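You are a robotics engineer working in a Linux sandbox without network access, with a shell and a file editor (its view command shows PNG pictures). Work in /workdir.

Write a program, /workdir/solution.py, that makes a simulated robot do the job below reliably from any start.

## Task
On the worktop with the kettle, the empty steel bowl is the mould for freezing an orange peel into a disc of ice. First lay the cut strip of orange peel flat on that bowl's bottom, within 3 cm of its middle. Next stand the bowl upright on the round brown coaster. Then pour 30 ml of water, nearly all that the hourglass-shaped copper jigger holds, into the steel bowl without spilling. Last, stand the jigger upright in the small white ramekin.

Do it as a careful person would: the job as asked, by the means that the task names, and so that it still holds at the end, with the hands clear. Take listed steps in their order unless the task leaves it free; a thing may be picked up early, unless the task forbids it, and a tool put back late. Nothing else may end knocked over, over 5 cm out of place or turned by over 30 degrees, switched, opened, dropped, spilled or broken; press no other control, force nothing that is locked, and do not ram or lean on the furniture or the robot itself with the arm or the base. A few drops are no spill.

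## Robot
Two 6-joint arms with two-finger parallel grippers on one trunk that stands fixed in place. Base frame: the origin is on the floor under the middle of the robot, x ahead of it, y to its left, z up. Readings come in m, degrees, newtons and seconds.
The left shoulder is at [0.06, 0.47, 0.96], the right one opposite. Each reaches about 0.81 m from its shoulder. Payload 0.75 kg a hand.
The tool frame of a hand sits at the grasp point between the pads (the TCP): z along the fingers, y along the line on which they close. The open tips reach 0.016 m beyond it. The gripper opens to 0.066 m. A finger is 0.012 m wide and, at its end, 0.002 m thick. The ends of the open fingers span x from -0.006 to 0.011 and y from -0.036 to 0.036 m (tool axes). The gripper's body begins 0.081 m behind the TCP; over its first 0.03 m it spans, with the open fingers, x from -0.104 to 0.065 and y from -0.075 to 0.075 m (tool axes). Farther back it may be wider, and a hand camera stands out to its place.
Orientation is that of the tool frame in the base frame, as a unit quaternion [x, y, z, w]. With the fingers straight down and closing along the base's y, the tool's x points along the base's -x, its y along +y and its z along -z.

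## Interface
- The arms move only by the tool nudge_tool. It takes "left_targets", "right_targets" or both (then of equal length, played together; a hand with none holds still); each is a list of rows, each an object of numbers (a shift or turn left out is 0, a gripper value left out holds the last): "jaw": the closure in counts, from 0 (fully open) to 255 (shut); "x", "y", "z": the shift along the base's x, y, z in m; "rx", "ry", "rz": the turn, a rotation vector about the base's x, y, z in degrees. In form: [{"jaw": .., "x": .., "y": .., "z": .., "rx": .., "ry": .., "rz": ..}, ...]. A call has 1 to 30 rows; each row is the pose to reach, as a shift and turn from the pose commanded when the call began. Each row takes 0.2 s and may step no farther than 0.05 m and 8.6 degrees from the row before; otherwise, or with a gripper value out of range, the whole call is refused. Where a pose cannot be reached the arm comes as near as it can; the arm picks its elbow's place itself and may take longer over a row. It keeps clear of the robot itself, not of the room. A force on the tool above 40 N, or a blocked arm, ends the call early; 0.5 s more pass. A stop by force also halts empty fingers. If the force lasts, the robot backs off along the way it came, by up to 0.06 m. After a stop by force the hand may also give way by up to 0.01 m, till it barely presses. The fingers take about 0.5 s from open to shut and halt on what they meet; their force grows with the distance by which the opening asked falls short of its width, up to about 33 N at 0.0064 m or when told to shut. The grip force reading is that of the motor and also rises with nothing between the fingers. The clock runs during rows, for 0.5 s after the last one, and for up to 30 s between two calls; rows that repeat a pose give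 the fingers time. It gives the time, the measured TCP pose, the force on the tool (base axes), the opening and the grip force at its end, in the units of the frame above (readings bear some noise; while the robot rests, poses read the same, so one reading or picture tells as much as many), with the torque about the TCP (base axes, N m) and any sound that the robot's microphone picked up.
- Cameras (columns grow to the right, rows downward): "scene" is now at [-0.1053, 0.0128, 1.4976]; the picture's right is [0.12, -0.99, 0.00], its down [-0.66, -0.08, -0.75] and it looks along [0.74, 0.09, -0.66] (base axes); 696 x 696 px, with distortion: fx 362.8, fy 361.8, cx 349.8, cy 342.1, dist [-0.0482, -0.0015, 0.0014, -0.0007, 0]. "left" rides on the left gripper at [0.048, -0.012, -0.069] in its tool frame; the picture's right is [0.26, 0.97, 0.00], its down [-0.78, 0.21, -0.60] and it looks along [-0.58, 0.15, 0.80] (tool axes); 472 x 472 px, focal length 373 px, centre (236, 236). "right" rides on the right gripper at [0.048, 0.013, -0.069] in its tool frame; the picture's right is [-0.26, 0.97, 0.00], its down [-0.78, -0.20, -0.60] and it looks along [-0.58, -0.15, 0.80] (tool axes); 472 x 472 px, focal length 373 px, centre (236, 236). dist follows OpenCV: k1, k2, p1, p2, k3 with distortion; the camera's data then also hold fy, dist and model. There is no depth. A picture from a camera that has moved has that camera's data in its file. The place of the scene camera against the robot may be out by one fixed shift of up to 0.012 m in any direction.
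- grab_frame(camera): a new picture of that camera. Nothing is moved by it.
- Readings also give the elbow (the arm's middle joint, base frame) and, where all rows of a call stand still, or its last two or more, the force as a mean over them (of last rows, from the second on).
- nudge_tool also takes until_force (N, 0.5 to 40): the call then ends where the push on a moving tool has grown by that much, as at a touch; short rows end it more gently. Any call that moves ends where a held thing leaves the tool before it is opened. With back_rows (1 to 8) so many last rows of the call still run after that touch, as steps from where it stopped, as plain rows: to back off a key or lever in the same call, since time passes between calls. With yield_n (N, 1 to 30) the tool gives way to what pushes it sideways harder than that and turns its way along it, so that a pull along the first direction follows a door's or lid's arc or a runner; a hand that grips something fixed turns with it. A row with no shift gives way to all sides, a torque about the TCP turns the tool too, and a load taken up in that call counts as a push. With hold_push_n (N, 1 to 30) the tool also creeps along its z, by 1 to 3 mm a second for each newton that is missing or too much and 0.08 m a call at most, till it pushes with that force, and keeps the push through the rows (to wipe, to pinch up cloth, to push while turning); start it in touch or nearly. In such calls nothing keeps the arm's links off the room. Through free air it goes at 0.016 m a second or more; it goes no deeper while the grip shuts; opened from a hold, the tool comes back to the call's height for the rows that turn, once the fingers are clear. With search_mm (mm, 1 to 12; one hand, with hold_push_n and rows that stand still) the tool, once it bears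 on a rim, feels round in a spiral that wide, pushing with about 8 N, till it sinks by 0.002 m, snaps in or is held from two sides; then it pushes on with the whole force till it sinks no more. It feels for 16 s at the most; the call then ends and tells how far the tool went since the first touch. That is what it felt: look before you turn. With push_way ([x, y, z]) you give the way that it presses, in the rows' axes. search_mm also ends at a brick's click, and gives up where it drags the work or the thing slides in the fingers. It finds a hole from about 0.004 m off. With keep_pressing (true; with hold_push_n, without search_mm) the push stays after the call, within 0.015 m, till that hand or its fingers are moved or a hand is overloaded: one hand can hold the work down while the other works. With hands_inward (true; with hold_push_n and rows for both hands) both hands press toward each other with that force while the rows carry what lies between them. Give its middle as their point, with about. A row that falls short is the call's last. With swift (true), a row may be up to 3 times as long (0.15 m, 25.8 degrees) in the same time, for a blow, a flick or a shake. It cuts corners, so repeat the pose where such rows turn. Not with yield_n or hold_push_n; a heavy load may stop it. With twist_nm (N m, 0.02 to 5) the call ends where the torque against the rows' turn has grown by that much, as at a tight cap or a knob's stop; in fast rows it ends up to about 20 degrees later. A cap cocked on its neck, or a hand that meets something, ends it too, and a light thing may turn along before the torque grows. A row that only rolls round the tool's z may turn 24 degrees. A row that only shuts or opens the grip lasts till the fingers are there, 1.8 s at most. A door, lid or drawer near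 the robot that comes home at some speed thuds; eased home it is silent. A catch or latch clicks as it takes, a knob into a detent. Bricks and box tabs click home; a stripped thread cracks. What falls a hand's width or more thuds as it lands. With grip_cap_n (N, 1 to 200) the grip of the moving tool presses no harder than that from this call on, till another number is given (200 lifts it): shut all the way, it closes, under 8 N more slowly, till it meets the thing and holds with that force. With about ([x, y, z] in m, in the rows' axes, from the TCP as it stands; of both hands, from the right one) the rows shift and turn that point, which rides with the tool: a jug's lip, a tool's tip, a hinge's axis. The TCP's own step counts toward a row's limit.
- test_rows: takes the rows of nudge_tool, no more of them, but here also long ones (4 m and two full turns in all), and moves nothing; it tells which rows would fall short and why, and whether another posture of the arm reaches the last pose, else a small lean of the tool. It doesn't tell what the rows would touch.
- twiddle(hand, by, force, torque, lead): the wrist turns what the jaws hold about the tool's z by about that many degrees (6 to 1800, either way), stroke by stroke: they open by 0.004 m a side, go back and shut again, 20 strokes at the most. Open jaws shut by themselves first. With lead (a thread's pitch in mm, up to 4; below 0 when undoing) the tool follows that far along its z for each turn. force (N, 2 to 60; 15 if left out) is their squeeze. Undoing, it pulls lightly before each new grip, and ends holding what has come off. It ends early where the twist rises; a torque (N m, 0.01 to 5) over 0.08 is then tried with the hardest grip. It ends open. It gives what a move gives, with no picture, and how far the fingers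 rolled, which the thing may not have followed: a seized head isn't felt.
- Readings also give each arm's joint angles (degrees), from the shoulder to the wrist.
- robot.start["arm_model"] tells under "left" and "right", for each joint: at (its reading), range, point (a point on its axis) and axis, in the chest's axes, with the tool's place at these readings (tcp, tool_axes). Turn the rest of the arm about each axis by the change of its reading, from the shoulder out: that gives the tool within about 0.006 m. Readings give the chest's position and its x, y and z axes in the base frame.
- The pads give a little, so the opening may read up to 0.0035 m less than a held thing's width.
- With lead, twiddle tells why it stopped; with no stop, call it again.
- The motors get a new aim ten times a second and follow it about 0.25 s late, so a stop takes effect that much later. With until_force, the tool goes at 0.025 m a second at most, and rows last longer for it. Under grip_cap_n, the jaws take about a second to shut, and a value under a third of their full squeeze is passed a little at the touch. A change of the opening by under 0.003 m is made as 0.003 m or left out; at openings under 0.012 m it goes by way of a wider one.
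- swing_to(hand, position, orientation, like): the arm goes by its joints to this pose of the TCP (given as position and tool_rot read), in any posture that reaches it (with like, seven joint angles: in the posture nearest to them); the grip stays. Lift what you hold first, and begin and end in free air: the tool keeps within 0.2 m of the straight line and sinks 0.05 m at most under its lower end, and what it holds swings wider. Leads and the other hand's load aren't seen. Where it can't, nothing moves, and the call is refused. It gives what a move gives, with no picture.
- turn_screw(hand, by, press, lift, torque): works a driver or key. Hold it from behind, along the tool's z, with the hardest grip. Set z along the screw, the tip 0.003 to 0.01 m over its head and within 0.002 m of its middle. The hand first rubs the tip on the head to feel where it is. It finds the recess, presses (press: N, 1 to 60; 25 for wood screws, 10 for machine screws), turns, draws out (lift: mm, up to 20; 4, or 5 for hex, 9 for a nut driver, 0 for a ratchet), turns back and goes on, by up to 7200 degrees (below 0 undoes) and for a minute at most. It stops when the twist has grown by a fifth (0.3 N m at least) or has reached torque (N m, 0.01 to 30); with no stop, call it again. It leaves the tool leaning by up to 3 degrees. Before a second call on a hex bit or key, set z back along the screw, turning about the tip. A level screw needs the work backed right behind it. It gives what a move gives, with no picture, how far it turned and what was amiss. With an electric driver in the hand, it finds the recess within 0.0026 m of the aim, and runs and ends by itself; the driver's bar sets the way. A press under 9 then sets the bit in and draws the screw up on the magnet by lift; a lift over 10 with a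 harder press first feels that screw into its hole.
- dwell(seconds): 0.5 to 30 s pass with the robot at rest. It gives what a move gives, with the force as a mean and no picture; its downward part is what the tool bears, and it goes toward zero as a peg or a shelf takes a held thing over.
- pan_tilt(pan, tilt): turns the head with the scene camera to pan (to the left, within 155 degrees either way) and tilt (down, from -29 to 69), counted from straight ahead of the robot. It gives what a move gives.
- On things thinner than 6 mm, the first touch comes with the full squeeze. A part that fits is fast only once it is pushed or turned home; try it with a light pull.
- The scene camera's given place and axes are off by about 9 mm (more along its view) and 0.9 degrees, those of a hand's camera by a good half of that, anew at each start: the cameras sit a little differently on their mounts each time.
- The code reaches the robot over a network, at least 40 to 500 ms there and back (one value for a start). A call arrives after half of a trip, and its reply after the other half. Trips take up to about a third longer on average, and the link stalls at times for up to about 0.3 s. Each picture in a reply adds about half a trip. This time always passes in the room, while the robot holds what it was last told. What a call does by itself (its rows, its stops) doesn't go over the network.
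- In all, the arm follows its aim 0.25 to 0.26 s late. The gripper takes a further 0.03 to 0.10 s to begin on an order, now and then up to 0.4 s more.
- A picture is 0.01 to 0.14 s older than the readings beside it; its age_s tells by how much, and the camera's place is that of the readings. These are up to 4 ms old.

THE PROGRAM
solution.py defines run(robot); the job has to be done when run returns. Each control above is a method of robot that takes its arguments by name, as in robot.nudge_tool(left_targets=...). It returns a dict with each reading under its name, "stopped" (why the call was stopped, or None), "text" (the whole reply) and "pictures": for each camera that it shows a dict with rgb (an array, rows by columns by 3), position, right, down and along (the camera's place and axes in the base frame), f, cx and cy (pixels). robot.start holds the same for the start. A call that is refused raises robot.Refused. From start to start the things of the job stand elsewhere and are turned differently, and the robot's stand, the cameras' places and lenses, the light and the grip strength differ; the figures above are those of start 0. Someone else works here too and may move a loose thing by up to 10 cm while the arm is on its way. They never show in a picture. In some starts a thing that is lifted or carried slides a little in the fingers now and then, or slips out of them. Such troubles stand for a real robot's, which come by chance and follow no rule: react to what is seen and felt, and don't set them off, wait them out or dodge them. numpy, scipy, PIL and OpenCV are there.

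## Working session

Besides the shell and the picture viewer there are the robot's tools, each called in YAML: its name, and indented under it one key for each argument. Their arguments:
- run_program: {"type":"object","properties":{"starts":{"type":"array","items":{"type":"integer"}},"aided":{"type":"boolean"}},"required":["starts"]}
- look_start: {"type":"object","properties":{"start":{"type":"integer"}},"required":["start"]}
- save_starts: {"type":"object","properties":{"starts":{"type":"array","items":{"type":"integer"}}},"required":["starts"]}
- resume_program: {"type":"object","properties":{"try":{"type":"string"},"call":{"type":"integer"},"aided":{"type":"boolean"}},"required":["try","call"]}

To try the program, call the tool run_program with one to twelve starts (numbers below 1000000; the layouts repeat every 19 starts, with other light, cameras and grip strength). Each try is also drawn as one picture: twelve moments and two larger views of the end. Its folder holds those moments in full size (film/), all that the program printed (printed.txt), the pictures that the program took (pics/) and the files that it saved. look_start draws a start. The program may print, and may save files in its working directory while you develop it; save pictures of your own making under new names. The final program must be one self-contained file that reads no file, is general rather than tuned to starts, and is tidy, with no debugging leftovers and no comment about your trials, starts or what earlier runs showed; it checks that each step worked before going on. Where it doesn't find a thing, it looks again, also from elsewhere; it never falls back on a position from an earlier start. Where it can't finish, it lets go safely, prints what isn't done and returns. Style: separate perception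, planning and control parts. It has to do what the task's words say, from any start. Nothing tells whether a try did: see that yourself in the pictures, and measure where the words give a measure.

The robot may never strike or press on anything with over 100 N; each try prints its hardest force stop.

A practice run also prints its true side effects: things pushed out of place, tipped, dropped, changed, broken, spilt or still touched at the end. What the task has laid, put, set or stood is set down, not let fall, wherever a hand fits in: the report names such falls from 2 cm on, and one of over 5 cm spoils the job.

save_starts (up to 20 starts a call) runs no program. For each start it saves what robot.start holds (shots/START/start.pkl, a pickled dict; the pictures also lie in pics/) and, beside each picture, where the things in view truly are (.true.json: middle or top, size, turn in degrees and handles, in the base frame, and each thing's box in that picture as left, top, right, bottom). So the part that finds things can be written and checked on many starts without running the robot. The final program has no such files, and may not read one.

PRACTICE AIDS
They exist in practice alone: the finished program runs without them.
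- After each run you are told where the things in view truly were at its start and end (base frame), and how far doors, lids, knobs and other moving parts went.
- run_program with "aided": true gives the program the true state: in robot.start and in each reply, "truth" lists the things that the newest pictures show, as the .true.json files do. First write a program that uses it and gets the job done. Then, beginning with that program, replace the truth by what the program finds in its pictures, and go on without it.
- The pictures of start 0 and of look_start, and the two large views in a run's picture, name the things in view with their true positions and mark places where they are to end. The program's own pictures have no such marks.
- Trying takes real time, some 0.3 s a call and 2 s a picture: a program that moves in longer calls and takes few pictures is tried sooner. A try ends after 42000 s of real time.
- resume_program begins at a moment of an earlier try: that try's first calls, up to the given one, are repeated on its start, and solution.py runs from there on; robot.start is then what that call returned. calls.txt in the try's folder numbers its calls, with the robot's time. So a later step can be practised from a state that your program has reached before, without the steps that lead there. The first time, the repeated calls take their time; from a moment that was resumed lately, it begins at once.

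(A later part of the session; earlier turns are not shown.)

View /workdir/pics/v.png

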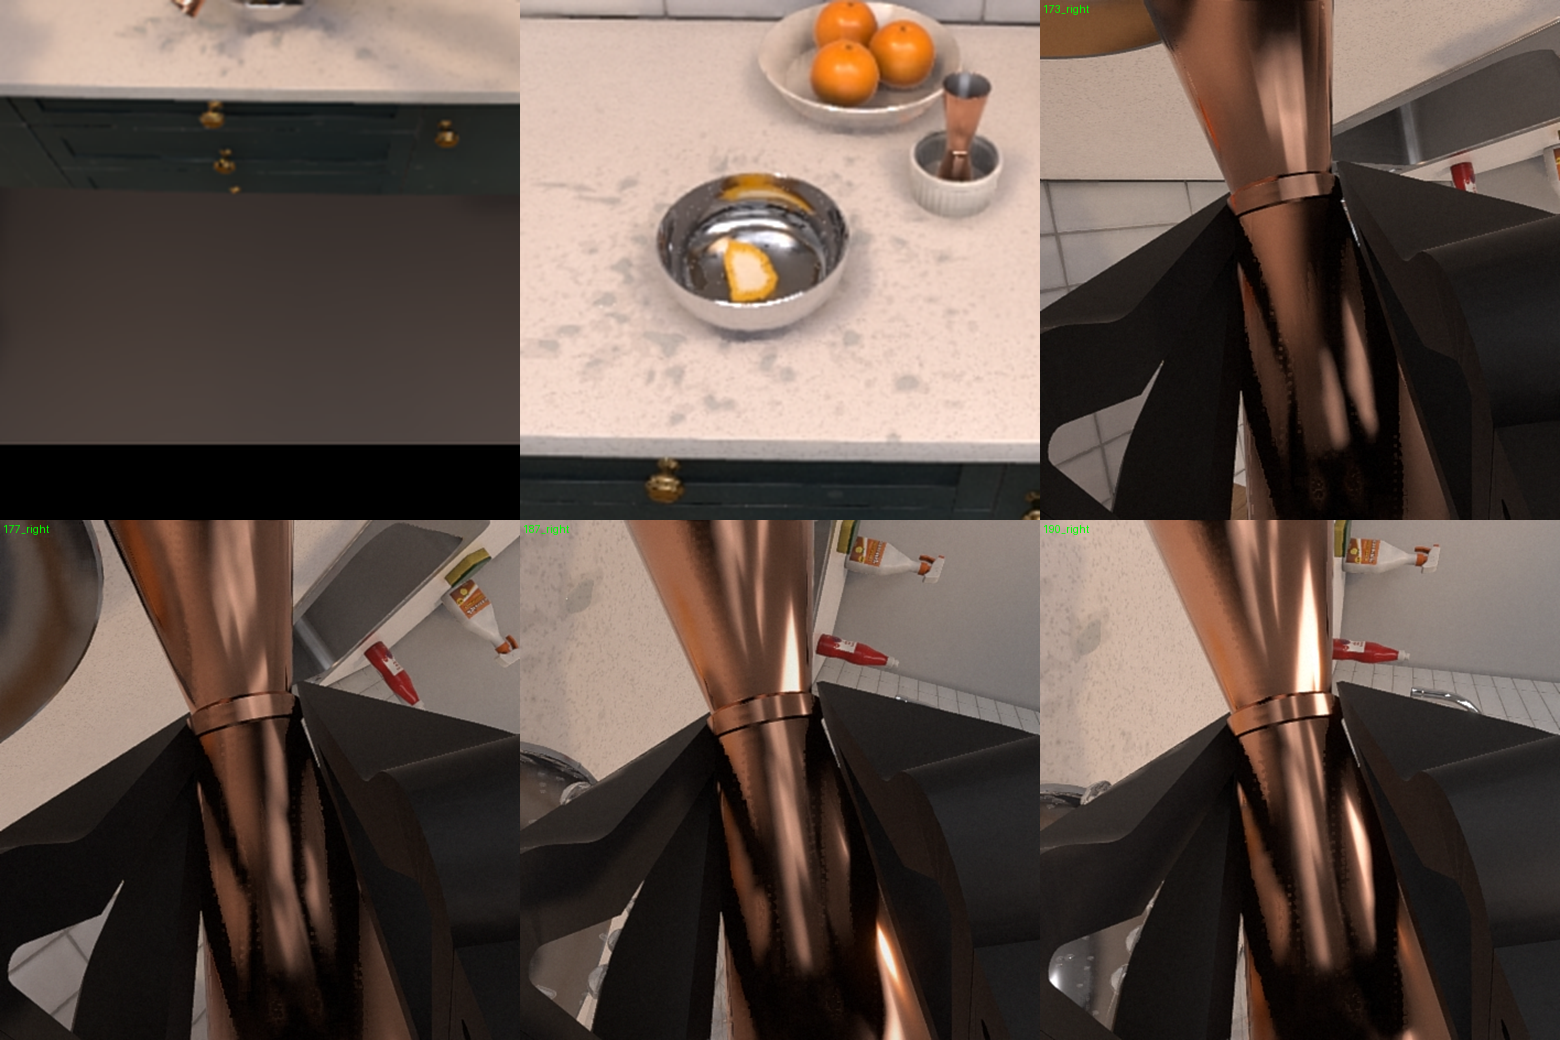

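```bash
cd /workdir && ls && wc -l src/* dev/* && cat src/f_job.py
```

```text
build.sh
dev
pics
runs
shots
solution.py
src
start0
summ.py
   189 src/a_head.py
   389 src/b_see.py
   324 src/c_world.py
   285 src/d_plan.py
   158 src/e_arm.py
   418 src/f_job.py
    25 dev/D.pkl
    98 dev/base.py
    24 dev/col.py
    27 dev/e1.py
    45 dev/e2.py
    61 dev/e3.py
    24 dev/e4.py
    13 dev/e5.py
    23 dev/fing.py
    29 dev/fit0.py
    84 dev/hooks.py
    10 dev/lib.py
    19 dev/m1.py
    13 dev/m2.py
    14 dev/mont.py
    31 dev/p1.py
    18 dev/s1.py
     6 dev/sub.py
    30 dev/t1.py
    40 dev/t2.py
    34 dev/t3.py
    13 dev/w1.py
    11 dev/x1.py
  2455 total
# ======================================================================================================
# The job
# ======================================================================================================

POUR = 30.0             # ml
CLINGING = 1.5          # ml that stay in a tilted jigger beyond what its shape holds
PEEL_BEND = 0.6         # the peel is held by its own spring, bent to this share of its width
LIGHT_GRIP = 7          # N
ATTEMPTS = 5


def need(plan, what):
    if plan is None:
        raise Trouble("there is no reachable and clear pose to " + what)
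    return plan.poses


class Job:
    def __init__(self, robot):
        self.link, self.world = Link(robot), World()
        self.eyes = Eyes(self.link, self.world)
        self.arms = {side: Arm(self.link, self.world, side) for side in SHOULDERS}
        self.taken_at = {}
        self.jigger_arm, self.pour_tilt, self.poured = None, None, False

    # ---- looking ----

    def sees(self, camera, name):
        return name in self.eyes.look(camera, name)[1]

    def turn_head(self, pan, tilt):
        if np.abs(np.subtract(self.link.readings["head pan, tilt"], (pan, tilt))).max() > 1:
            self.link.call("pan_tilt", pan=pan, tilt=tilt)
            self.world.head_moved()

    def free_arms(self):
        return [arm for arm in self.arms.values() if not arm.load]

    def rest(self, *arms):
        for arm in arms:
            arm.travel(arm.planner.rest())

    def look_from(self, arm, point, distance, pitch, *wanted):
        """Points a hand's camera at a place and looks; returns the View and the names of the things seen."""
        arm.set_jaws(OPEN)
        plan = arm.planner.view_of(point, distance, pitch, self.eyes.mounts[arm.side], arm.joints)
        if plan:
            arm.travel(plan.poses[0])
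        return self.eyes.look(arm.side, *wanted)

    def find(self, name):
        """Looks for a thing from ever more places until it is seen."""
        if self.sees("scene", name):
            return
        self.rest(*self.free_arms())
        if self.sees("scene", name):
            return
        spots = [at_height((0.48, y), TOP) for y in (0.1, -0.15, 0.33, -0.33)]
        if name in self.world.known:
            spots.insert(0, self.world.foot(name))
        for spot in spots:
            arm = min(self.free_arms(), key=lambda free: gap(SHOULDERS[free.side], spot))
            found = name in self.look_from(arm, spot, 0.3, 85, name)[1]
            self.rest(arm)
            if found:
                return
            self.world.known.discard(name)
            if self.sees("scene", name):
                return
        for pan in (25, -25):
            self.turn_head(pan, 42)
            found = self.sees("scene", name)
            self.turn_head(0, 45)
            if found:
                return
        raise Trouble("the %s is not to be seen" % name)

    def survey(self):
        """Clears the view, finds all things, and lets each hand's camera learn how its arm really stands."""
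        self.turn_head(0, 45)
        self.eyes.look("scene", "jigger")
        for arm in self.arms.values():
            self.eyes.look(arm.side)
            self.rest(arm)
        self.world.known.clear()
        self.eyes.view("scene").spot_fixtures()
        self.eyes.look("scene", *THINGS)
        for name in THINGS:
            if name not in self.world.known:
                self.find(name)

    def get_bearings(self, arm, *names):
        """A look from afar with the wall's tiles in view, which tells the errors of the joints."""
        middle = np.mean([self.world.foot(name) for name in names], axis=0)
        self.look_from(arm, middle + UP * 0.06, 0.36, 62, *names)

    def close_in(self, arm, name, plan, what):
        """Goes to the first pose of a plan and looks again, until the thing is where the plan has it."""
        for _ in range(5):
            if name not in self.world.known:
                self.find(name)
            arm.travel(need(plan(), what)[0])
            if not any([self.sees("scene", name), self.sees(arm.side, name)]):
                if not arm.load:
                    self.rest(arm)
                self.find(name)
                if not arm.load:
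                    continue
            poses = need(plan(), what)
            distance, angle = arm.pose.apart(poses[0])
            if distance < 0.02 and angle < 12:
                return poses
        raise Trouble("the %s does not stay in its place" % name)

    def shift_of(self, name, *cameras):
        """Looks at a thing once more, just before a hand gets to it; returns by how much its place has changed."""
        before = self.world.foot(name)
        for camera in cameras:
            self.eyes.look(camera, name)
        shift = self.world.foot(name) - before
        if np.linalg.norm(shift) > 0.012:
            raise Trouble("the %s has been moved" % name)
        return shift

    # ---- taking and letting go ----

    def holds(self, arm, name):
        if name == "peel":
            return self.eyes.peel_between_fingers(arm.side)
        least, most = HELD_WIDTHS[name]
        return least < arm.width < most

    def take(self, arm, name, rise):
        """Lifts what the closed fingers hold, and checks that it comes along."""
        if not self.holds(arm, name):
            raise Trouble("the fingers missed the " + name)
        hold = hold_for(arm.pose, self.world.foot(name))
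        if name != "bowl":
            hold = hold.shifted([0, -(hold.p + hold.R[:, 2] * JIGGER_GRIP * (name == "jigger"))[1], 0])
        self.world.loads[arm.side], self.taken_at[arm.side] = Load(name, hold), arm.pose
        self.world.known.discard(name)
        self.world.arm_moved(arm.side, 15)
        arm.glide(arm.pose.shifted(UP * rise), 0.004)
        self.check_hold(arm)

    def check_hold(self, arm):
        if not self.holds(arm, arm.load.name):
            raise Trouble("the %s has slipped from the fingers" % arm.load.name)

    def forget_load(self, arm):
        self.world.put(arm.load.name, (arm.pose @ arm.load.pose).p, 0.02)
        self.world.loads[arm.side] = None

    def let_go(self, arm, back):
        """Opens the fingers by no more than is needed, and draws them back along their length."""
        name = arm.load.name
        self.forget_load(arm)
        arm.set_jaws({"peel": self.world.peel_width + 0.008, "bowl": 0.025, "jigger": 0.046}[name], gradually=True)
        if name == "jigger":
            arm.glide(arm.pose.shifted(UP * 0.012), 0.003)
        way = UP if name == "peel" else -arm.pose.R[:, 2]
        arm.glide(arm.pose.shifted(way * back), 0.006)

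    def recover(self):
        """Brings each hand clear of the things after a step went wrong."""
        for arm in self.arms.values():
            if arm.load and not self.holds(arm, arm.load.name):
                self.forget_load(arm)
            pose = arm.pose
            if arm.load:
                arm.glide(pose.shifted(UP * np.clip(TOP + 0.06 - (pose @ arm.load.pose).p[2], 0, 0.04)), 0.006)
            elif pose.p[2] < TOP + 0.14:
                arm.set_jaws(max(arm.width + 0.012, 0.046), gradually=True)
                arm.glide(pose.shifted(UP * 0.01), 0.004)
                arm.glide(arm.pose.shifted(-0.065 * pose.R[:, 2]), 0.008)

    def put_back(self, arm):
        """Sets what the hand holds down where it was taken from."""
        spot = self.taken_at[arm.side]
        arm.travel(spot.shifted(UP * 0.03))
        arm.lower(spot, 0.008)
        self.let_go(arm, 0.07)

    def empty_hands(self, but):
        for arm in self.arms.values():
            if arm.load and arm.load.name != but:
                self.put_back(arm)

    # ---- the peel ----

    def peel_lies_right(self):
        return {"peel", "bowl"} <= self.world.known and gap(self.world.foot("peel"), self.world.foot("bowl")) < 0.022

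    def pick_peel(self, arm):
        arm.set_jaws(PEEL_OPENING)
        over, grasp = self.close_in(arm, "peel", lambda: arm.planner.peel_pick(arm.joints), "take the peel")
        arm.glide(over.towards(grasp, 0.3), 0.004)
        grasp = grasp.shifted(self.shift_of("peel", arm.side))
        arm.glide(grasp.shifted(UP * 0.012), 0.0025)
        if arm.lower(grasp, 0.01):
            self.note_touch(arm, grasp.p[2])
        arm.set_jaws(PEEL_BEND * self.world.peel_width, LIGHT_GRIP)
        self.take(arm, "peel", 0.025)

    def note_touch(self, arm, z):
        """Tells the World that the TCP is at height z, unless that is far from what it holds."""
        read, keys = joints_for(arm.side, self.link.pose(arm.side)), [arm.side + " joints", arm.side + " slop"]

        def misses(state):
            return (tool_pose(arm.side, read + self.world.joint_errors(arm.side, state)).p[2:] - z) / 0.002

        if self.world.surprise(keys, misses) < 3:
            self.world.correct(keys, misses)

    def lay_peel(self):
        arm = self.arms["left"]
        if not arm.load:
            if "peel" not in self.world.known or self.taken_at:
                self.find("peel")
            if self.peel_lies_right():
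                return
            self.get_bearings(arm, "peel", "bowl", "coaster")
            self.pick_peel(arm)
        over, lay = self.close_in(arm, "bowl", lambda: arm.planner.peel_lay(arm.load, arm.joints), "lay the peel")
        self.check_hold(arm)
        arm.glide(over, 0.004)
        arm.glide(lay.shifted(UP * 0.014), 0.003)
        lay = lay.shifted(self.shift_of("bowl", "scene"))
        arm.lower(lay.shifted(UP * 0.004), 0.0)
        self.let_go(arm, 0.075)
        arm.set_jaws(OPEN)
        if "peel" not in self.eyes.look(arm.side, "peel", "bowl")[1]:
            self.find("peel")
        if not self.peel_lies_right():
            raise Trouble("the peel does not lie in the middle of the bowl")

    # ---- the bowl ----

    def bowl_stands_right(self):
        return ({"bowl", "coaster"} <= self.world.known
                and gap(self.world.foot("bowl"), self.world.foot("coaster")) < 0.014)

    def pick_bowl(self, arm):
        arm.set_jaws(BOWL_OPENING)
        over, grasp = self.close_in(arm, "bowl", lambda: arm.planner.bowl_pick(arm.joints), "take the bowl")
        arm.glide(over.towards(grasp, 0.35), 0.003)
        grasp = grasp.shifted(self.shift_of("bowl", arm.side))
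        arm.glide(grasp)
        arm.set_jaws(0, LIGHT_GRIP)
        arm.set_jaws(0)
        self.world.known.discard("peel")
        self.take(arm, "bowl", 0.03)

    def stand_bowl(self):
        arm = self.arms["left"]
        self.empty_hands(but="bowl")
        if not arm.load:
            self.find("bowl")
            if self.bowl_stands_right():
                return
            self.pick_bowl(arm)
        for _ in range(4):
            self.eyes.look("scene", "coaster")
            over, stand, _ = need(arm.planner.bowl_stand(arm.load, arm.joints), "stand the bowl on the coaster")
            if arm.pose.apart(over)[0] < 0.012:
                break
            arm.travel(over)
            self.check_hold(arm)
        arm.glide(stand.shifted(UP * 0.016), 0.002)
        arm.lower(stand, 0.002)
        self.let_go(arm, 0.055)
        self.eyes.look(arm.side, "bowl")
        self.look_from(arm, self.world.foot("bowl"), 0.26, 88, "bowl", "coaster")
        self.rest(arm)
        self.find("bowl")
        self.eyes.look("scene", "bowl", "coaster")
        if not self.bowl_stands_right():
            raise Trouble("the bowl does not stand on the middle of the coaster")

    # ---- the jigger ----

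    def choose_jigger_arm(self, tilt):
        plans = {side: arm.planner.jigger_pick(arm.joints, tilt) for side, arm in self.arms.items()}
        costs = {side: plan.cost + 8 * (side == "left") for side, plan in plans.items() if plan}
        if not costs:
            raise Trouble("neither arm can work the jigger")
        arm = self.arms[min(costs, key=costs.get)]
        self.rest(*(other for other in self.arms.values() if other is not arm))
        return arm

    def measure_water(self, arm):
        """Millilitres in the jigger, from the water's line on its wall."""
        amounts = []
        for pitch, distance in ((88, 0.15), (80, 0.13), (96, 0.14), (72, 0.15)):
            mouth = self.world.foot("jigger") + UP * (JIGGER.height - 0.02)
            view, seen = self.look_from(arm, mouth, distance, pitch, "jigger")
            height = water_height(view.picture, view.sightings["jigger"].pose) if "jigger" in seen else None
            amounts += [water_in_jigger(height)] if height else []
            if len(amounts) > 1 and np.diff(sorted(amounts)).min() < 1.5:
                break
        return float(np.median(amounts)) if amounts else None

    def pick_jigger(self, tilt):
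        self.find("jigger")
        arm = self.jigger_arm = self.choose_jigger_arm(tilt)
        self.get_bearings(arm, "jigger", "ramekin")
        if tilt and not self.pour_tilt:
            spare = (self.measure_water(arm) or 0) - POUR
            self.pour_tilt = tilt_to_keep((spare if spare > 0 else 0.15 * POUR) - CLINGING)
        arm.set_jaws(JIGGER_OPENING)
        before, near, grasp = self.close_in(arm, "jigger", lambda: arm.planner.jigger_pick(arm.joints, tilt),
                                            "take the jigger")
        arm.glide(before, 0.004)
        arm.glide(near, 0.003)
        grasp = grasp.shifted(self.shift_of("jigger", arm.side))
        arm.glide(grasp)
        arm.glide(grasp.shifted(self.shift_of("jigger", arm.side)))
        arm.set_jaws(0, LIGHT_GRIP)
        arm.set_jaws(0)
        self.take(arm, "jigger", 0.02)
        self.eyes.look(arm.side)

    def pour_water(self):
        if self.poured:
            return
        if not (self.jigger_arm and self.jigger_arm.load):
            self.stand_bowl()
            self.pick_jigger(tilt_to_keep(0.1 * POUR))
        arm = self.jigger_arm
        poses = self.close_in(arm, "bowl", lambda: arm.planner.pour(arm.load, arm.joints, self.pour_tilt), "pour")
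        if not self.bowl_stands_right():
            self.put_back(arm)
            raise Trouble("the bowl no longer stands on the coaster")
        course = [pose @ facing(arm.load.pose) for pose in poses]

        def tilt_through(stations, pace):
            tools = [station @ facing(arm.load.pose).inverse() for station in stations]
            arm.follow(np.array([arm.joints] + [joints_for(arm.side, tool) for tool in tools]), pace, stride=5)
            self.check_hold(arm)
            return tools[-1]

        arm.settle(tilt_through(course[:3], CALM), 0.004)
        shift = self.shift_of("bowl", arm.side, "scene")
        course = [station.shifted(shift) for station in course]
        for stations in (course[3:6], [course[5].towards(course[6], 0.65)]):
            tilt_through(stations, SLOW)
            self.eyes.look(arm.side)
        for _ in range(6):
            tilt_through(course[6:], SLOW / 2)
            self.poured = angle_between((arm.pose @ arm.load.pose).R[:, 2], UP) > self.pour_tilt - 0.5
            if self.poured:
                break
        self.link.call("dwell", seconds=3)
        tilt_through(course[::-1], CALM)
        if not self.poured:
            raise Trouble("the jigger was not tilted far enough")

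    def jigger_stands_right(self):
        return ({"jigger", "ramekin"} <= self.world.known
                and gap(self.world.foot("jigger"), self.world.foot("ramekin")) < 0.022)

    def stand_jigger(self):
        if not (self.jigger_arm and self.jigger_arm.load):
            self.find("jigger")
            if self.jigger_stands_right():
                return
            self.pick_jigger(None)
        arm = self.jigger_arm
        _, over, stand, _ = self.close_in(arm, "ramekin", lambda: arm.planner.jigger_stand(arm.load, arm.joints),
                                          "stand the jigger in the ramekin")
        self.check_hold(arm)
        arm.glide(over, 0.003)
        stand = stand.shifted(self.shift_of("ramekin", arm.side, "scene"))
        arm.glide(stand.shifted(UP * 0.045), 0.003)
        if not arm.lower(stand, 0.012) or arm.pose.p[2] > stand.p[2] + 0.012:
            raise Trouble("the jigger has not met the ramekin's floor")
        self.let_go(arm, 0.075)
        if "jigger" not in self.eyes.look(arm.side, "jigger", "ramekin")[1]:
            self.find("jigger")
        self.rest(arm)
        self.eyes.look("scene", "jigger", "ramekin")
        if not self.jigger_stands_right():
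            raise Trouble("the jigger does not stand in the ramekin")

    # ---- the whole ----

    def attempt(self, *steps):
        """Does these steps, with a few tries; returns None, or else why the last try failed."""
        reason = None
        for _ in range(ATTEMPTS):
            try:
                if reason:
                    self.recover()
                for step in steps:
                    step()
                return None
            except Trouble as trouble:
                reason = str(trouble)
                print("Trouble:", reason)
        return reason

    def run(self):
        steps = [("find the things", self.survey),
                 ("lay the peel in the bowl", self.lay_peel),
                 ("stand the bowl on the coaster", self.stand_bowl),
                 ("pour the water", self.pour_water),
                 ("stand the jigger in the ramekin", self.stand_jigger)]
        for number, (_, step) in enumerate(steps):
            reason = self.attempt(step)
            if reason:
                self.attempt(self.recover, lambda: self.empty_hands(but=None), lambda: self.rest(*self.free_arms()))
                print("Not done: %s (%s)." % (", ".join(task for task, _ in steps[number:]), reason))
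                return
        print("Done.")


def run(robot):
    Job(robot).run()
```

```bash
cd /workdir && cat src/d_plan.py src/e_arm.py
```

```text
# ======================================================================================================
# Planning
# ======================================================================================================

JIGGER = SHAPES["jigger"]
MARGIN = 0.025          # clearance that is sought between a hand and other things
PEEL_OPENING, BOWL_OPENING, JIGGER_OPENING = 0.064, 0.04, 0.052
JIGGER_GRIP = 0.056     # height at which the jigger is gripped, just over its waist

Plan = namedtuple("Plan", "cost poses")


def water_in_jigger(height, tilt=0.0):
    """Millilitres in the jigger when the water meets its lowest wall `height` over the foot."""
    step = 0.0002
    heights = np.arange(JIGGER_BOTTOM + step / 2, JIGGER.height, step)
    radii = JIGGER.radius_at(heights) - JIGGER_WALL
    shore = (heights - height) / np.tan(np.radians(max(tilt, 1e-3))) + JIGGER.radius_at(height) - JIGGER_WALL
    shore = np.clip(shore / radii, -1, 1)
    return 1e6 * step * float((radii ** 2 * (np.arccos(shore) - shore * np.sqrt(1 - shore ** 2))).sum())


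def tilt_to_keep(millilitres):
    """Tilt at which the jigger pours out all but so much."""
    tilts = np.arange(85.0, 20.0, -0.5)
    return float(np.interp(millilitres, [water_in_jigger(JIGGER.height, tilt) + 1e-6 * (90 - tilt)
                                         for tilt in tilts], tilts))


def load_points(load):
    if load is None:
        return np.zeros((0, 3))
    if load.name == "peel":
        return load.pose.to_outer(Shape.circle(-0.008, 0.032, 12))
    return load.pose.to_outer(SHAPES[load.name].surface(16))


def hold_for(tool, foot):
    """Pose in the tool frame of a thing that stands upright at `foot`."""
    return tool.inverse() @ standing(foot)


def facing(hold):
    """The same hold of a round thing, with its x axis turned the way that the fingers point."""
    return Pose(hold.p, hold.R @ about_z(heading(hold.R[2])))


class Planner:
    """Chooses poses and paths for one arm, clear of what the World holds."""

    def __init__(self, world, side):
        self.world, self.side = world, side

    def bearing(self, point):
        return heading(point - SHOULDERS[self.side])

    def _obstacles(self, skip):
        things = [(self.world.foot(name), SHAPES[name].radius, SHAPES[name].height)
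                  for name in self.world.known if name not in skip and name in ("bowl", "jigger", "ramekin")]
        rows = [(*foot[:2], radius, foot[2] + height) for foot, radius, height in
                things + list(self.world.fixtures.values())]
        return np.array(rows).reshape(-1, 4)

    def _gauge(self, width, load, skip, floor):
        """A function that gives the clearance of the arm at some joint angles."""
        hand = np.vstack(GRIPPER_PARTS + [finger_points(width), load_points(load)])
        x, y, radius, top = self._obstacles(skip).T

        def clearance(q):
            elbow, wrist, tool = arm_chain(self.side, q)
            points = np.vstack([tool.to_outer(hand), link_points(elbow, wrist)])
            beside = np.hypot(points[:, :1] - x, points[:, 1:2] - y) - radius
            above = points[:, 2:] - top
            apart = np.where((beside > 0) & (above > 0), np.hypot(beside, above), np.maximum(beside, above))
            return min(apart.min(initial=1), points[:, 2].min() - floor)

        return clearance

    def _best(self, options, now, width, load=None, skip=(), extra=None):
        """The cheapest of the options (cost, poses) that is in reach and clear, or None."""
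        clearance, best = self._gauge(width, load, skip, TOP - MARGIN), None
        for cost, poses in sorted(options, key=lambda option: option[0]):
            if best and cost >= best.cost:
                break
            joints = np.array([joints_for(self.side, pose) for pose in poses])
            room = joint_room(joints)
            if room < 0 or np.abs(np.diff(joints, axis=0)).max(initial=0) > 60:
                continue
            cost += 0.3 * max(0, 10 - room) + 0.012 * np.abs(joints[0] - now).sum()
            if best and cost >= best.cost:
                continue
            clear = min(clearance(q) for q in joints)
            cost += 300 * max(0, MARGIN - clear) + (extra(poses) if extra else 0)
            if clear > 0.002 and cost < (best.cost if best else 1e3):
                best = Plan(cost, poses)
        return best

    # ---- paths ----

    def straight(self, start, goal):
        """Joint angles along the straight line from the joint angles `start` to the pose `goal`."""
        first = tool_pose(self.side, start)
        distance, angle = first.apart(goal)
        parts = np.linspace(0, 1, int(max(distance / 0.012, angle / 4)) + 2)
        return np.array([start] + [joints_for(self.side, first.towards(goal, part)) for part in parts[1:]])

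    def swept(self, start, goal):
        end = joints_for(self.side, goal)
        return np.linspace(start, end, int(np.abs(end - start).max() / 2.5) + 2)

    def _ways(self, start, goal, level_only):
        """Candidate paths as lists of legs, the lowest and shortest first."""
        first = tool_pose(self.side, start)
        low, aside = max(first.p[2], goal.p[2]), np.cross(UP, unit(goal.p - first.p))
        stations = [[]]
        for rise in (0, 0.03, 0.06, 0.1, 0.15):
            ends = [Pose(at_height(pose.p, low + rise), pose.R) for pose in (first, goal)]
            stations += [ends, ends[:1], ends[1:]]
            stations += [[ends[0], ends[0].towards(ends[1], 0.5).shifted(aside * by), ends[1]]
                         for by in (0.05, -0.05, 0.11, -0.11)]
        for vias, kind in itertools.product(stations, (self.straight,) if level_only else (self.straight, self.swept)):
            legs, q = [], start
            for pose in vias + [goal]:
                legs.append(kind(q, pose))
                q = legs[-1][-1]
            yield legs

    def route(self, start, goal, width, load, skip=()):
        """Legs of joint angles that lead to `goal` clear of all things; a load stays level."""
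        clearance = self._gauge(width, load, skip, TOP)
        ends = [start, joints_for(self.side, goal)]
        tight = [(tool_pose(self.side, q).p, clearance(q)) for q in ends]
        least_room = min(0, joint_room(np.array(ends))) - 2
        best, best_spare = None, -0.012
        for legs in self._ways(start, goal, load is not None):
            path = np.vstack(legs)
            if joint_room(path) < least_room or np.abs(np.diff(path, axis=0)).max() > 20:
                continue
            spare = 1
            for q in path:
                here = tool_pose(self.side, q).p
                need = min([MARGIN] + [clear + 0.3 * np.linalg.norm(here - end) for end, clear in tight])
                spare = min(spare, clearance(q) - need)
                if spare <= best_spare:
                    break
            if spare > best_spare:
                best, best_spare = legs, spare
            if spare > -0.003:
                break
        if best is None:
            raise Trouble("there is no clear way for the %s arm" % self.side)
        return best

    # ---- poses ----

    def rest(self):
        return Pose(SHOULDERS[self.side] * [0, 1.06, 0] + [0.28, 0, TOP + 0.25], pointing(0, 88))

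    def view_of(self, point, distance, pitch, mount, now):
        """A pose from which the hand's camera sees `point`, with the fingers about `pitch` below level."""
        target = mount.to_outer(unit([0, -0.15, 1]) * distance)
        options = []
        for more, swing, far in itertools.product((0, -10, -20, -30, 10), (0, 25, -25, 50, -50), (1, 1.25, 0.8)):
            R = pointing(self.bearing(point) + swing, pitch + more)
            pose = Pose(point - R @ (mount.p + (target - mount.p) * far), R)
            if pose.p[2] < TOP + 0.24:
                options.append((abs(more) / 5 + abs(swing) / 25 + 10 * abs(far - 1), [pose]))
        return self._best(options, now, OPEN)

    def peel_pick(self, now):
        """Poses over and at the peel, leaning no more than its way into the bowl needs."""
        foot, options = self.world.foot("peel"), []
        for lean, turned, flip in itertools.product((0, 10, -10, 20, -20, 30, -30), (0, 10, -10, 20, -20), (0, 180)):
            R = pointing(self.world.peel_axis + turned + flip, 90 + lean)
            grasp = Pose(foot - TIP * R[:, 2] + UP * 0.006 * abs(np.sin(np.radians(lean))), R)
            options.append((abs(lean) / 4 + abs(turned) / 3, [grasp.shifted(UP * 0.065), grasp]))
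        onward = {}

        def laying(poses):
            key = round(poses[1].R[2, 0], 2)
            if key not in onward:
                onward[key] = self.peel_lay(Load("peel", hold_for(poses[1], foot)), now)
            return onward[key].cost if onward[key] else 500

        in_bowl = self.world.floor_under("peel") > TOP and gap(foot, self.world.foot("bowl")) < SHAPES["bowl"].radius
        return self._best(options, now, PEEL_OPENING, None, ("bowl",) if in_bowl else (), laying)

    def peel_lay(self, load, now):
        """Poses over the bowl and with the peel on its bottom."""
        bottom = self.world.foot("bowl") + UP * FLOORS["bowl"]
        outward, options = level(self.bearing(bottom)), []
        for yaw, short, tip in itertools.product(range(0, 360, 15), (0, 0.008), (0, 10, 20)):
            peel = Pose(bottom - short * outward, turn(-tip * np.cross(UP, outward)) @ about_z(yaw))
            lay = peel.shifted(UP * 0.03 * np.sin(np.radians(tip))) @ load.pose.inverse()
            options.append((300 * short + tip, [lay.shifted(UP * 0.078), lay]))

        def rim_cost(poses):
            body = poses[1].to_outer(np.vstack(GRIPPER_PARTS)) - bottom
            near_rim = np.abs(np.hypot(body[:, 0], body[:, 1]) - SHAPES["bowl"].radius) < 0.022
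            spare = body[near_rim, 2].min(initial=1) - SHAPES["bowl"].height + FLOORS["bowl"]
            return 1e3 if spare < 0.003 else 400 * max(0, 0.015 - spare)

        return self._best(options, now, PEEL_OPENING, load, ("bowl",), rim_cost)

    def bowl_pick(self, now):
        """Poses over and at the bowl's rim, at a place from which it can be stood on the coaster."""
        foot, options = self.world.foot("bowl"), []
        for swing, lean, flip in itertools.product(range(-100, 101, 20), (6, 14, 22, 30), (90, -90)):
            inward = level(self.bearing(foot) + swing)
            R = turn(-lean * np.cross(UP, inward)) @ pointing(heading(inward) + flip, 90)
            grasp = Pose(foot - 0.0785 * inward + UP * 0.047, R)
            options.append((abs(swing) / 25 + (lean - 6) / 3, [grasp.shifted(-0.055 * R[:, 2]), grasp]))
        onward = {}

        def standing_cost(poses):
            key = round(poses[1].R[2, 1], 2)
            if key not in onward:
                load = Load("bowl", hold_for(poses[1], foot))
                onward[key] = self.bowl_stand(load, joints_for(self.side, poses[1]))
            return onward[key].cost if onward[key] else 1e3

        return self._best(options, now, BOWL_OPENING, None, ("bowl",), standing_cost)

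    def bowl_stand(self, load, now):
        """Poses over the coaster, with the bowl on it, and clear of its rim again."""
        foot = self.world.foot("coaster") + UP * FLOORS["coaster"]
        for x, y, radius, _ in self._obstacles(("bowl",)):
            spare = gap(foot, (x, y)) - radius - SHAPES["bowl"].radius
            foot = foot + unit(foot - [x, y, foot[2]]) * np.clip(0.018 - spare, 0, 0.006)
        options = []
        for yaw in range(0, 360, 10):
            stand = Pose(foot, about_z(yaw)) @ load.pose.inverse()
            options.append((0, [stand.shifted(UP * 0.03), stand, stand.shifted(-0.05 * stand.R[:, 2])]))
        return self._best(options, now, BOWL_OPENING, load, ("bowl",))

    def jigger_pick(self, now, tilt):
        """Poses before and at the jigger, for a hold that allows pouring (unless tilt is None) and standing it."""
        foot, options = self.world.foot("jigger"), []
        for swing, pitch in itertools.product(range(-72, 73, 8), (32, 38, 26)):
            R = pointing(self.bearing(foot) + swing, pitch)
            grasp = Pose(foot + UP * JIGGER_GRIP + 0.002 * level(self.bearing(foot) + swing), R)
            options.append((abs(swing) / 25 + abs(pitch - 33) / 3,
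                            [grasp.shifted(-0.075 * R[:, 2]), grasp.shifted(-0.035 * R[:, 2]), grasp]))
        onward = {}

        def later_cost(poses):
            q = joints_for(self.side, poses[-1])
            key = (round(poses[-1].R[2, 2], 2), q[3] > 0)
            if key not in onward:
                load = Load("jigger", hold_for(poses[-1], foot))
                plans = [self.jigger_stand(load, q)] + ([self.pour(load, q, tilt)] if tilt else [])
                onward[key] = sum(plan.cost if plan else 1e3 for plan in plans)
            return onward[key]

        in_ramekin = self.world.floor_under("jigger") > TOP + FLOORS["coaster"]
        return self._best(options, now, JIGGER_OPENING, None, ("jigger", "ramekin")[:1 + in_ramekin], later_cost)

    def pour(self, load, now, tilt):
        """Poses from upright over the bowl's rim to `tilt`, at even steps of the tilt."""
        bowl = self.world.foot("bowl")
        brim, grip = bowl + UP * SHAPES["bowl"].height, facing(load.pose).inverse()
        options = []
        for swing, way, short, higher in itertools.product(range(-72, 73, 8), (1, -1), (0, 0.025), (0, 0.02)):
            azimuth = self.bearing(bowl) + swing
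            back = unit(0.03 * level(azimuth + 90 * way) - short * level(azimuth)) * (0.025 + 0.5 * short)
            poses = []
            for angle in np.linspace(0, tilt, 7):
                R = about_z(azimuth) @ turn([way * angle, 0, 0])
                lip = brim + back + UP * (higher + np.interp(angle, (0, 20, 40, 60, 75), (0.145, 0.125, 0.085, 0.055, 0.04)))
                poses.append(Pose(lip - R @ [0, -way * JIGGER.radius, JIGGER.height], R) @ grip)
            options.append((abs(swing) / 40 + 120 * short + 150 * higher, poses))
        return self._best(options, now, 2 * JIGGER.radius_at(JIGGER_GRIP), load)

    def jigger_stand(self, load, now, foot=None):
        """Poses before the ramekin, over it, with the jigger in it (or at `foot`), and drawn back from it."""
        foot = self.world.foot("ramekin") + UP * FLOORS["ramekin"] if foot is None else foot
        grip, options = facing(load.pose).inverse(), []
        for swing in range(-72, 73, 8):
            ahead = level(self.bearing(foot) + swing)
            stand = Pose(foot, about_z(heading(ahead))) @ grip
            options.append((abs(swing) / 25, [stand.shifted(UP * 0.06 - 0.07 * ahead), stand.shifted(UP * 0.06), stand,
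                                              stand.shifted(UP * 0.012 - 0.075 * stand.R[:, 2])]))
        return self._best(options, now, JIGGER_OPENING, None, ("jigger", "ramekin"))


# ======================================================================================================
# Control
# ======================================================================================================

BRISK, CALM, SLOW = 0.026, 0.014, 0.007                     # paces, in m a row
DEAD_BAND = np.array([0.12, 0.7, 0.35, 0.2, 0.3, 0.05])     # by so much a joint's aim must lead it against friction
FINEST = np.array([0.07, 0.07, 0.08, 0.25, 0.2, 0.4])       # no joint is turned back for less than this
HELD_WIDTHS = {"bowl": (0.0009, 0.015), "jigger": (0.015, 0.042)}


class Link:
    """Calls the robot and keeps its newest readings."""

    def __init__(self, robot):
        self.robot, self.readings = robot, robot.start

    def call(self, control, **arguments):
        try:
            reply = getattr(self.robot, control)(**arguments)
        except self.robot.Refused as refusal:
            raise Trouble("%s was refused: %s" % (control, refusal))
        if "left_position" in reply:
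            self.readings = reply
        return reply

    def picture(self, camera):
        return self.call("grab_frame", camera=camera)["pictures"][camera]

    def pose(self, side):
        return Pose(np.array(self.readings[side + "_position"]),
                    Rotation.from_quat(self.readings[side + "_tool_rot"]).as_matrix())

    def width(self, side):
        return self.readings[side + "_width"]


class Arm:
    """Moves one arm so that its true joint angles, as the World knows them, follow a path."""

    def __init__(self, link, world, side):
        self.link, self.world, self.side = link, world, side
        self.planner = Planner(world, side)
        self._start_afresh()

    def _start_afresh(self):
        self.aim = joints_for(self.side, self.link.pose(self.side))
        self.lead = np.zeros(6)

    @property
    def joints(self):
        return joints_for(self.side, self.link.pose(self.side)) + self.world.joint_errors(self.side)

    @property
    def pose(self):
        return tool_pose(self.side, self.joints)

    @property
    def width(self):
        return self.link.width(self.side)

    @property
    def load(self):
        return self.world.loads[self.side]

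    def _nudge(self, rows, **options):
        before = self.joints
        reply = self.link.call("nudge_tool", **{self.side + "_targets": rows}, **options)
        self.world.arm_moved(self.side, np.abs(self.joints - before).max())
        if reply["stopped"] or any("out of reach" in key for key in reply):
            self._start_afresh()
        if reply["stopped"]:
            raise Trouble("the %s arm was stopped: %s" % (self.side, reply["stopped"]))

    def _aim_along(self, aims):
        """Sends joint aims as rows of tool poses."""
        steps = [self.aim]
        for aim in aims:
            distance, angle = tool_pose(self.side, steps[-1]).apart(tool_pose(self.side, aim))
            steps.extend(np.linspace(steps[-1], aim, int(max(distance / 0.044, angle / 7.5)) + 2)[1:])
        for first in range(1, len(steps), 30):
            origin, rows = tool_pose(self.side, self.aim), []
            for self.aim in steps[first:first + 30]:
                pose = tool_pose(self.side, self.aim)
                values = [*(pose.p - origin.p), *rotvec(pose.R @ origin.R.T)]
                rows.append(dict(zip(("x", "y", "z", "rx", "ry", "rz"), map(float, values))))
            self._nudge(rows)

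    def _pass_through(self, stations):
        """One row for each of these joint angles, with each joint led against its friction."""
        turning_point, aims = self.joints, []
        offset = self.aim - self.lead - turning_point
        for q in stations:
            moving = np.abs(q - turning_point) > FINEST
            self.lead = np.where(moving, np.sign(q - turning_point) * DEAD_BAND, self.lead)
            turning_point = np.where(moving, q, turning_point)
            aims.append(q + offset + self.lead)
        self._aim_along(aims)

    def follow(self, path, pace, stride=24):
        """Goes along a path of joint angles, and makes up for the lag after every `stride` rows."""
        poses = [tool_pose(self.side, q) for q in path]
        lengths = [max(distance, angle / 170, np.abs(change).max() / 260) + 1e-9 for (distance, angle), change in
                   zip((a.apart(b) for a, b in zip(poses, poses[1:])), np.diff(path, axis=0))]
        along = np.concatenate([[0], np.cumsum(lengths)])
        time = np.linspace(0, 1, int(along[-1] / pace) + 2)[1:]
        eased = (time - 0.07 * np.sin(2 * np.pi * time)) * along[-1]
        stations = np.column_stack([np.interp(eased, along, column) for column in np.transpose(path)])
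        for chunk in np.array_split(stations, -(-len(stations) // stride)):
            self._pass_through(chunk)

    def settle(self, goal, tolerance):
        for _ in range(7):
            distance, angle = self.pose.apart(goal)
            if distance < tolerance and angle < 0.4 + 400 * tolerance:
                return
            self.follow(self.planner.swept(self.joints, goal), SLOW)
        if self.pose.apart(goal)[0] > 0.008 + tolerance:
            raise Trouble("the %s arm does not get to its place" % self.side)

    def glide(self, goal, tolerance=0.0018, pace=SLOW):
        """A short straight move close to things."""
        path = self.planner.straight(self.joints, goal)
        if joint_room(path[-1]) < -8 or np.abs(np.diff(path, axis=0)).max() > 25:
            raise Trouble("the %s arm cannot reach that far" % self.side)
        self.follow(path, pace, stride=4)
        self.settle(goal, tolerance)

    def travel(self, goal, skip=()):
        """A move of any length round the things that are in the way."""
        for leg in self.planner.route(self.joints, goal, self.width, self.load, skip):
            if np.abs(leg[-1] - self.joints).max() > 0.5:
                self.follow(np.vstack([self.joints, leg[1:]]), CALM if self.load else BRISK, 8)
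                self.settle(tool_pose(self.side, leg[-1]), 0.006)

    def lower(self, goal, beyond):
        """Feels down to `goal`, and up to `beyond` further; tells whether it met something, and then rests on it."""
        step, held_back, free_offset = 0.003, 0.0, self.aim - self.lead - self.joints
        for _ in range(60):
            z = self.pose.p[2]
            if z < goal.p[2] - beyond + 0.001:
                return False
            self._pass_through([joints_for(self.side, Pose(at_height(goal.p, z - step), goal.R))])
            missing = step - (z - self.pose.p[2])
            held_back = max(0.0, held_back + missing - 0.0007)
            if held_back == 0:
                free_offset = self.aim - self.lead - self.joints
            if held_back > (0.0035 if z < goal.p[2] + 0.006 else 0.007):
                break
        self.lead = np.zeros(6)
        self._aim_along([self.joints + free_offset])
        return True

    def set_jaws(self, width, force=200, gradually=False):
        steps = max(1, int(abs(width - self.width) / 0.0032)) if gradually else 1
        jaws = np.clip(255 * (1 - np.linspace(self.width, width, steps + 1)[1:] / OPEN), 0, 255)
        self._nudge([{"jaw": float(jaw)} for jaw in (*jaws, jaws[-1], jaws[-1])], grip_cap_n=force)
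```

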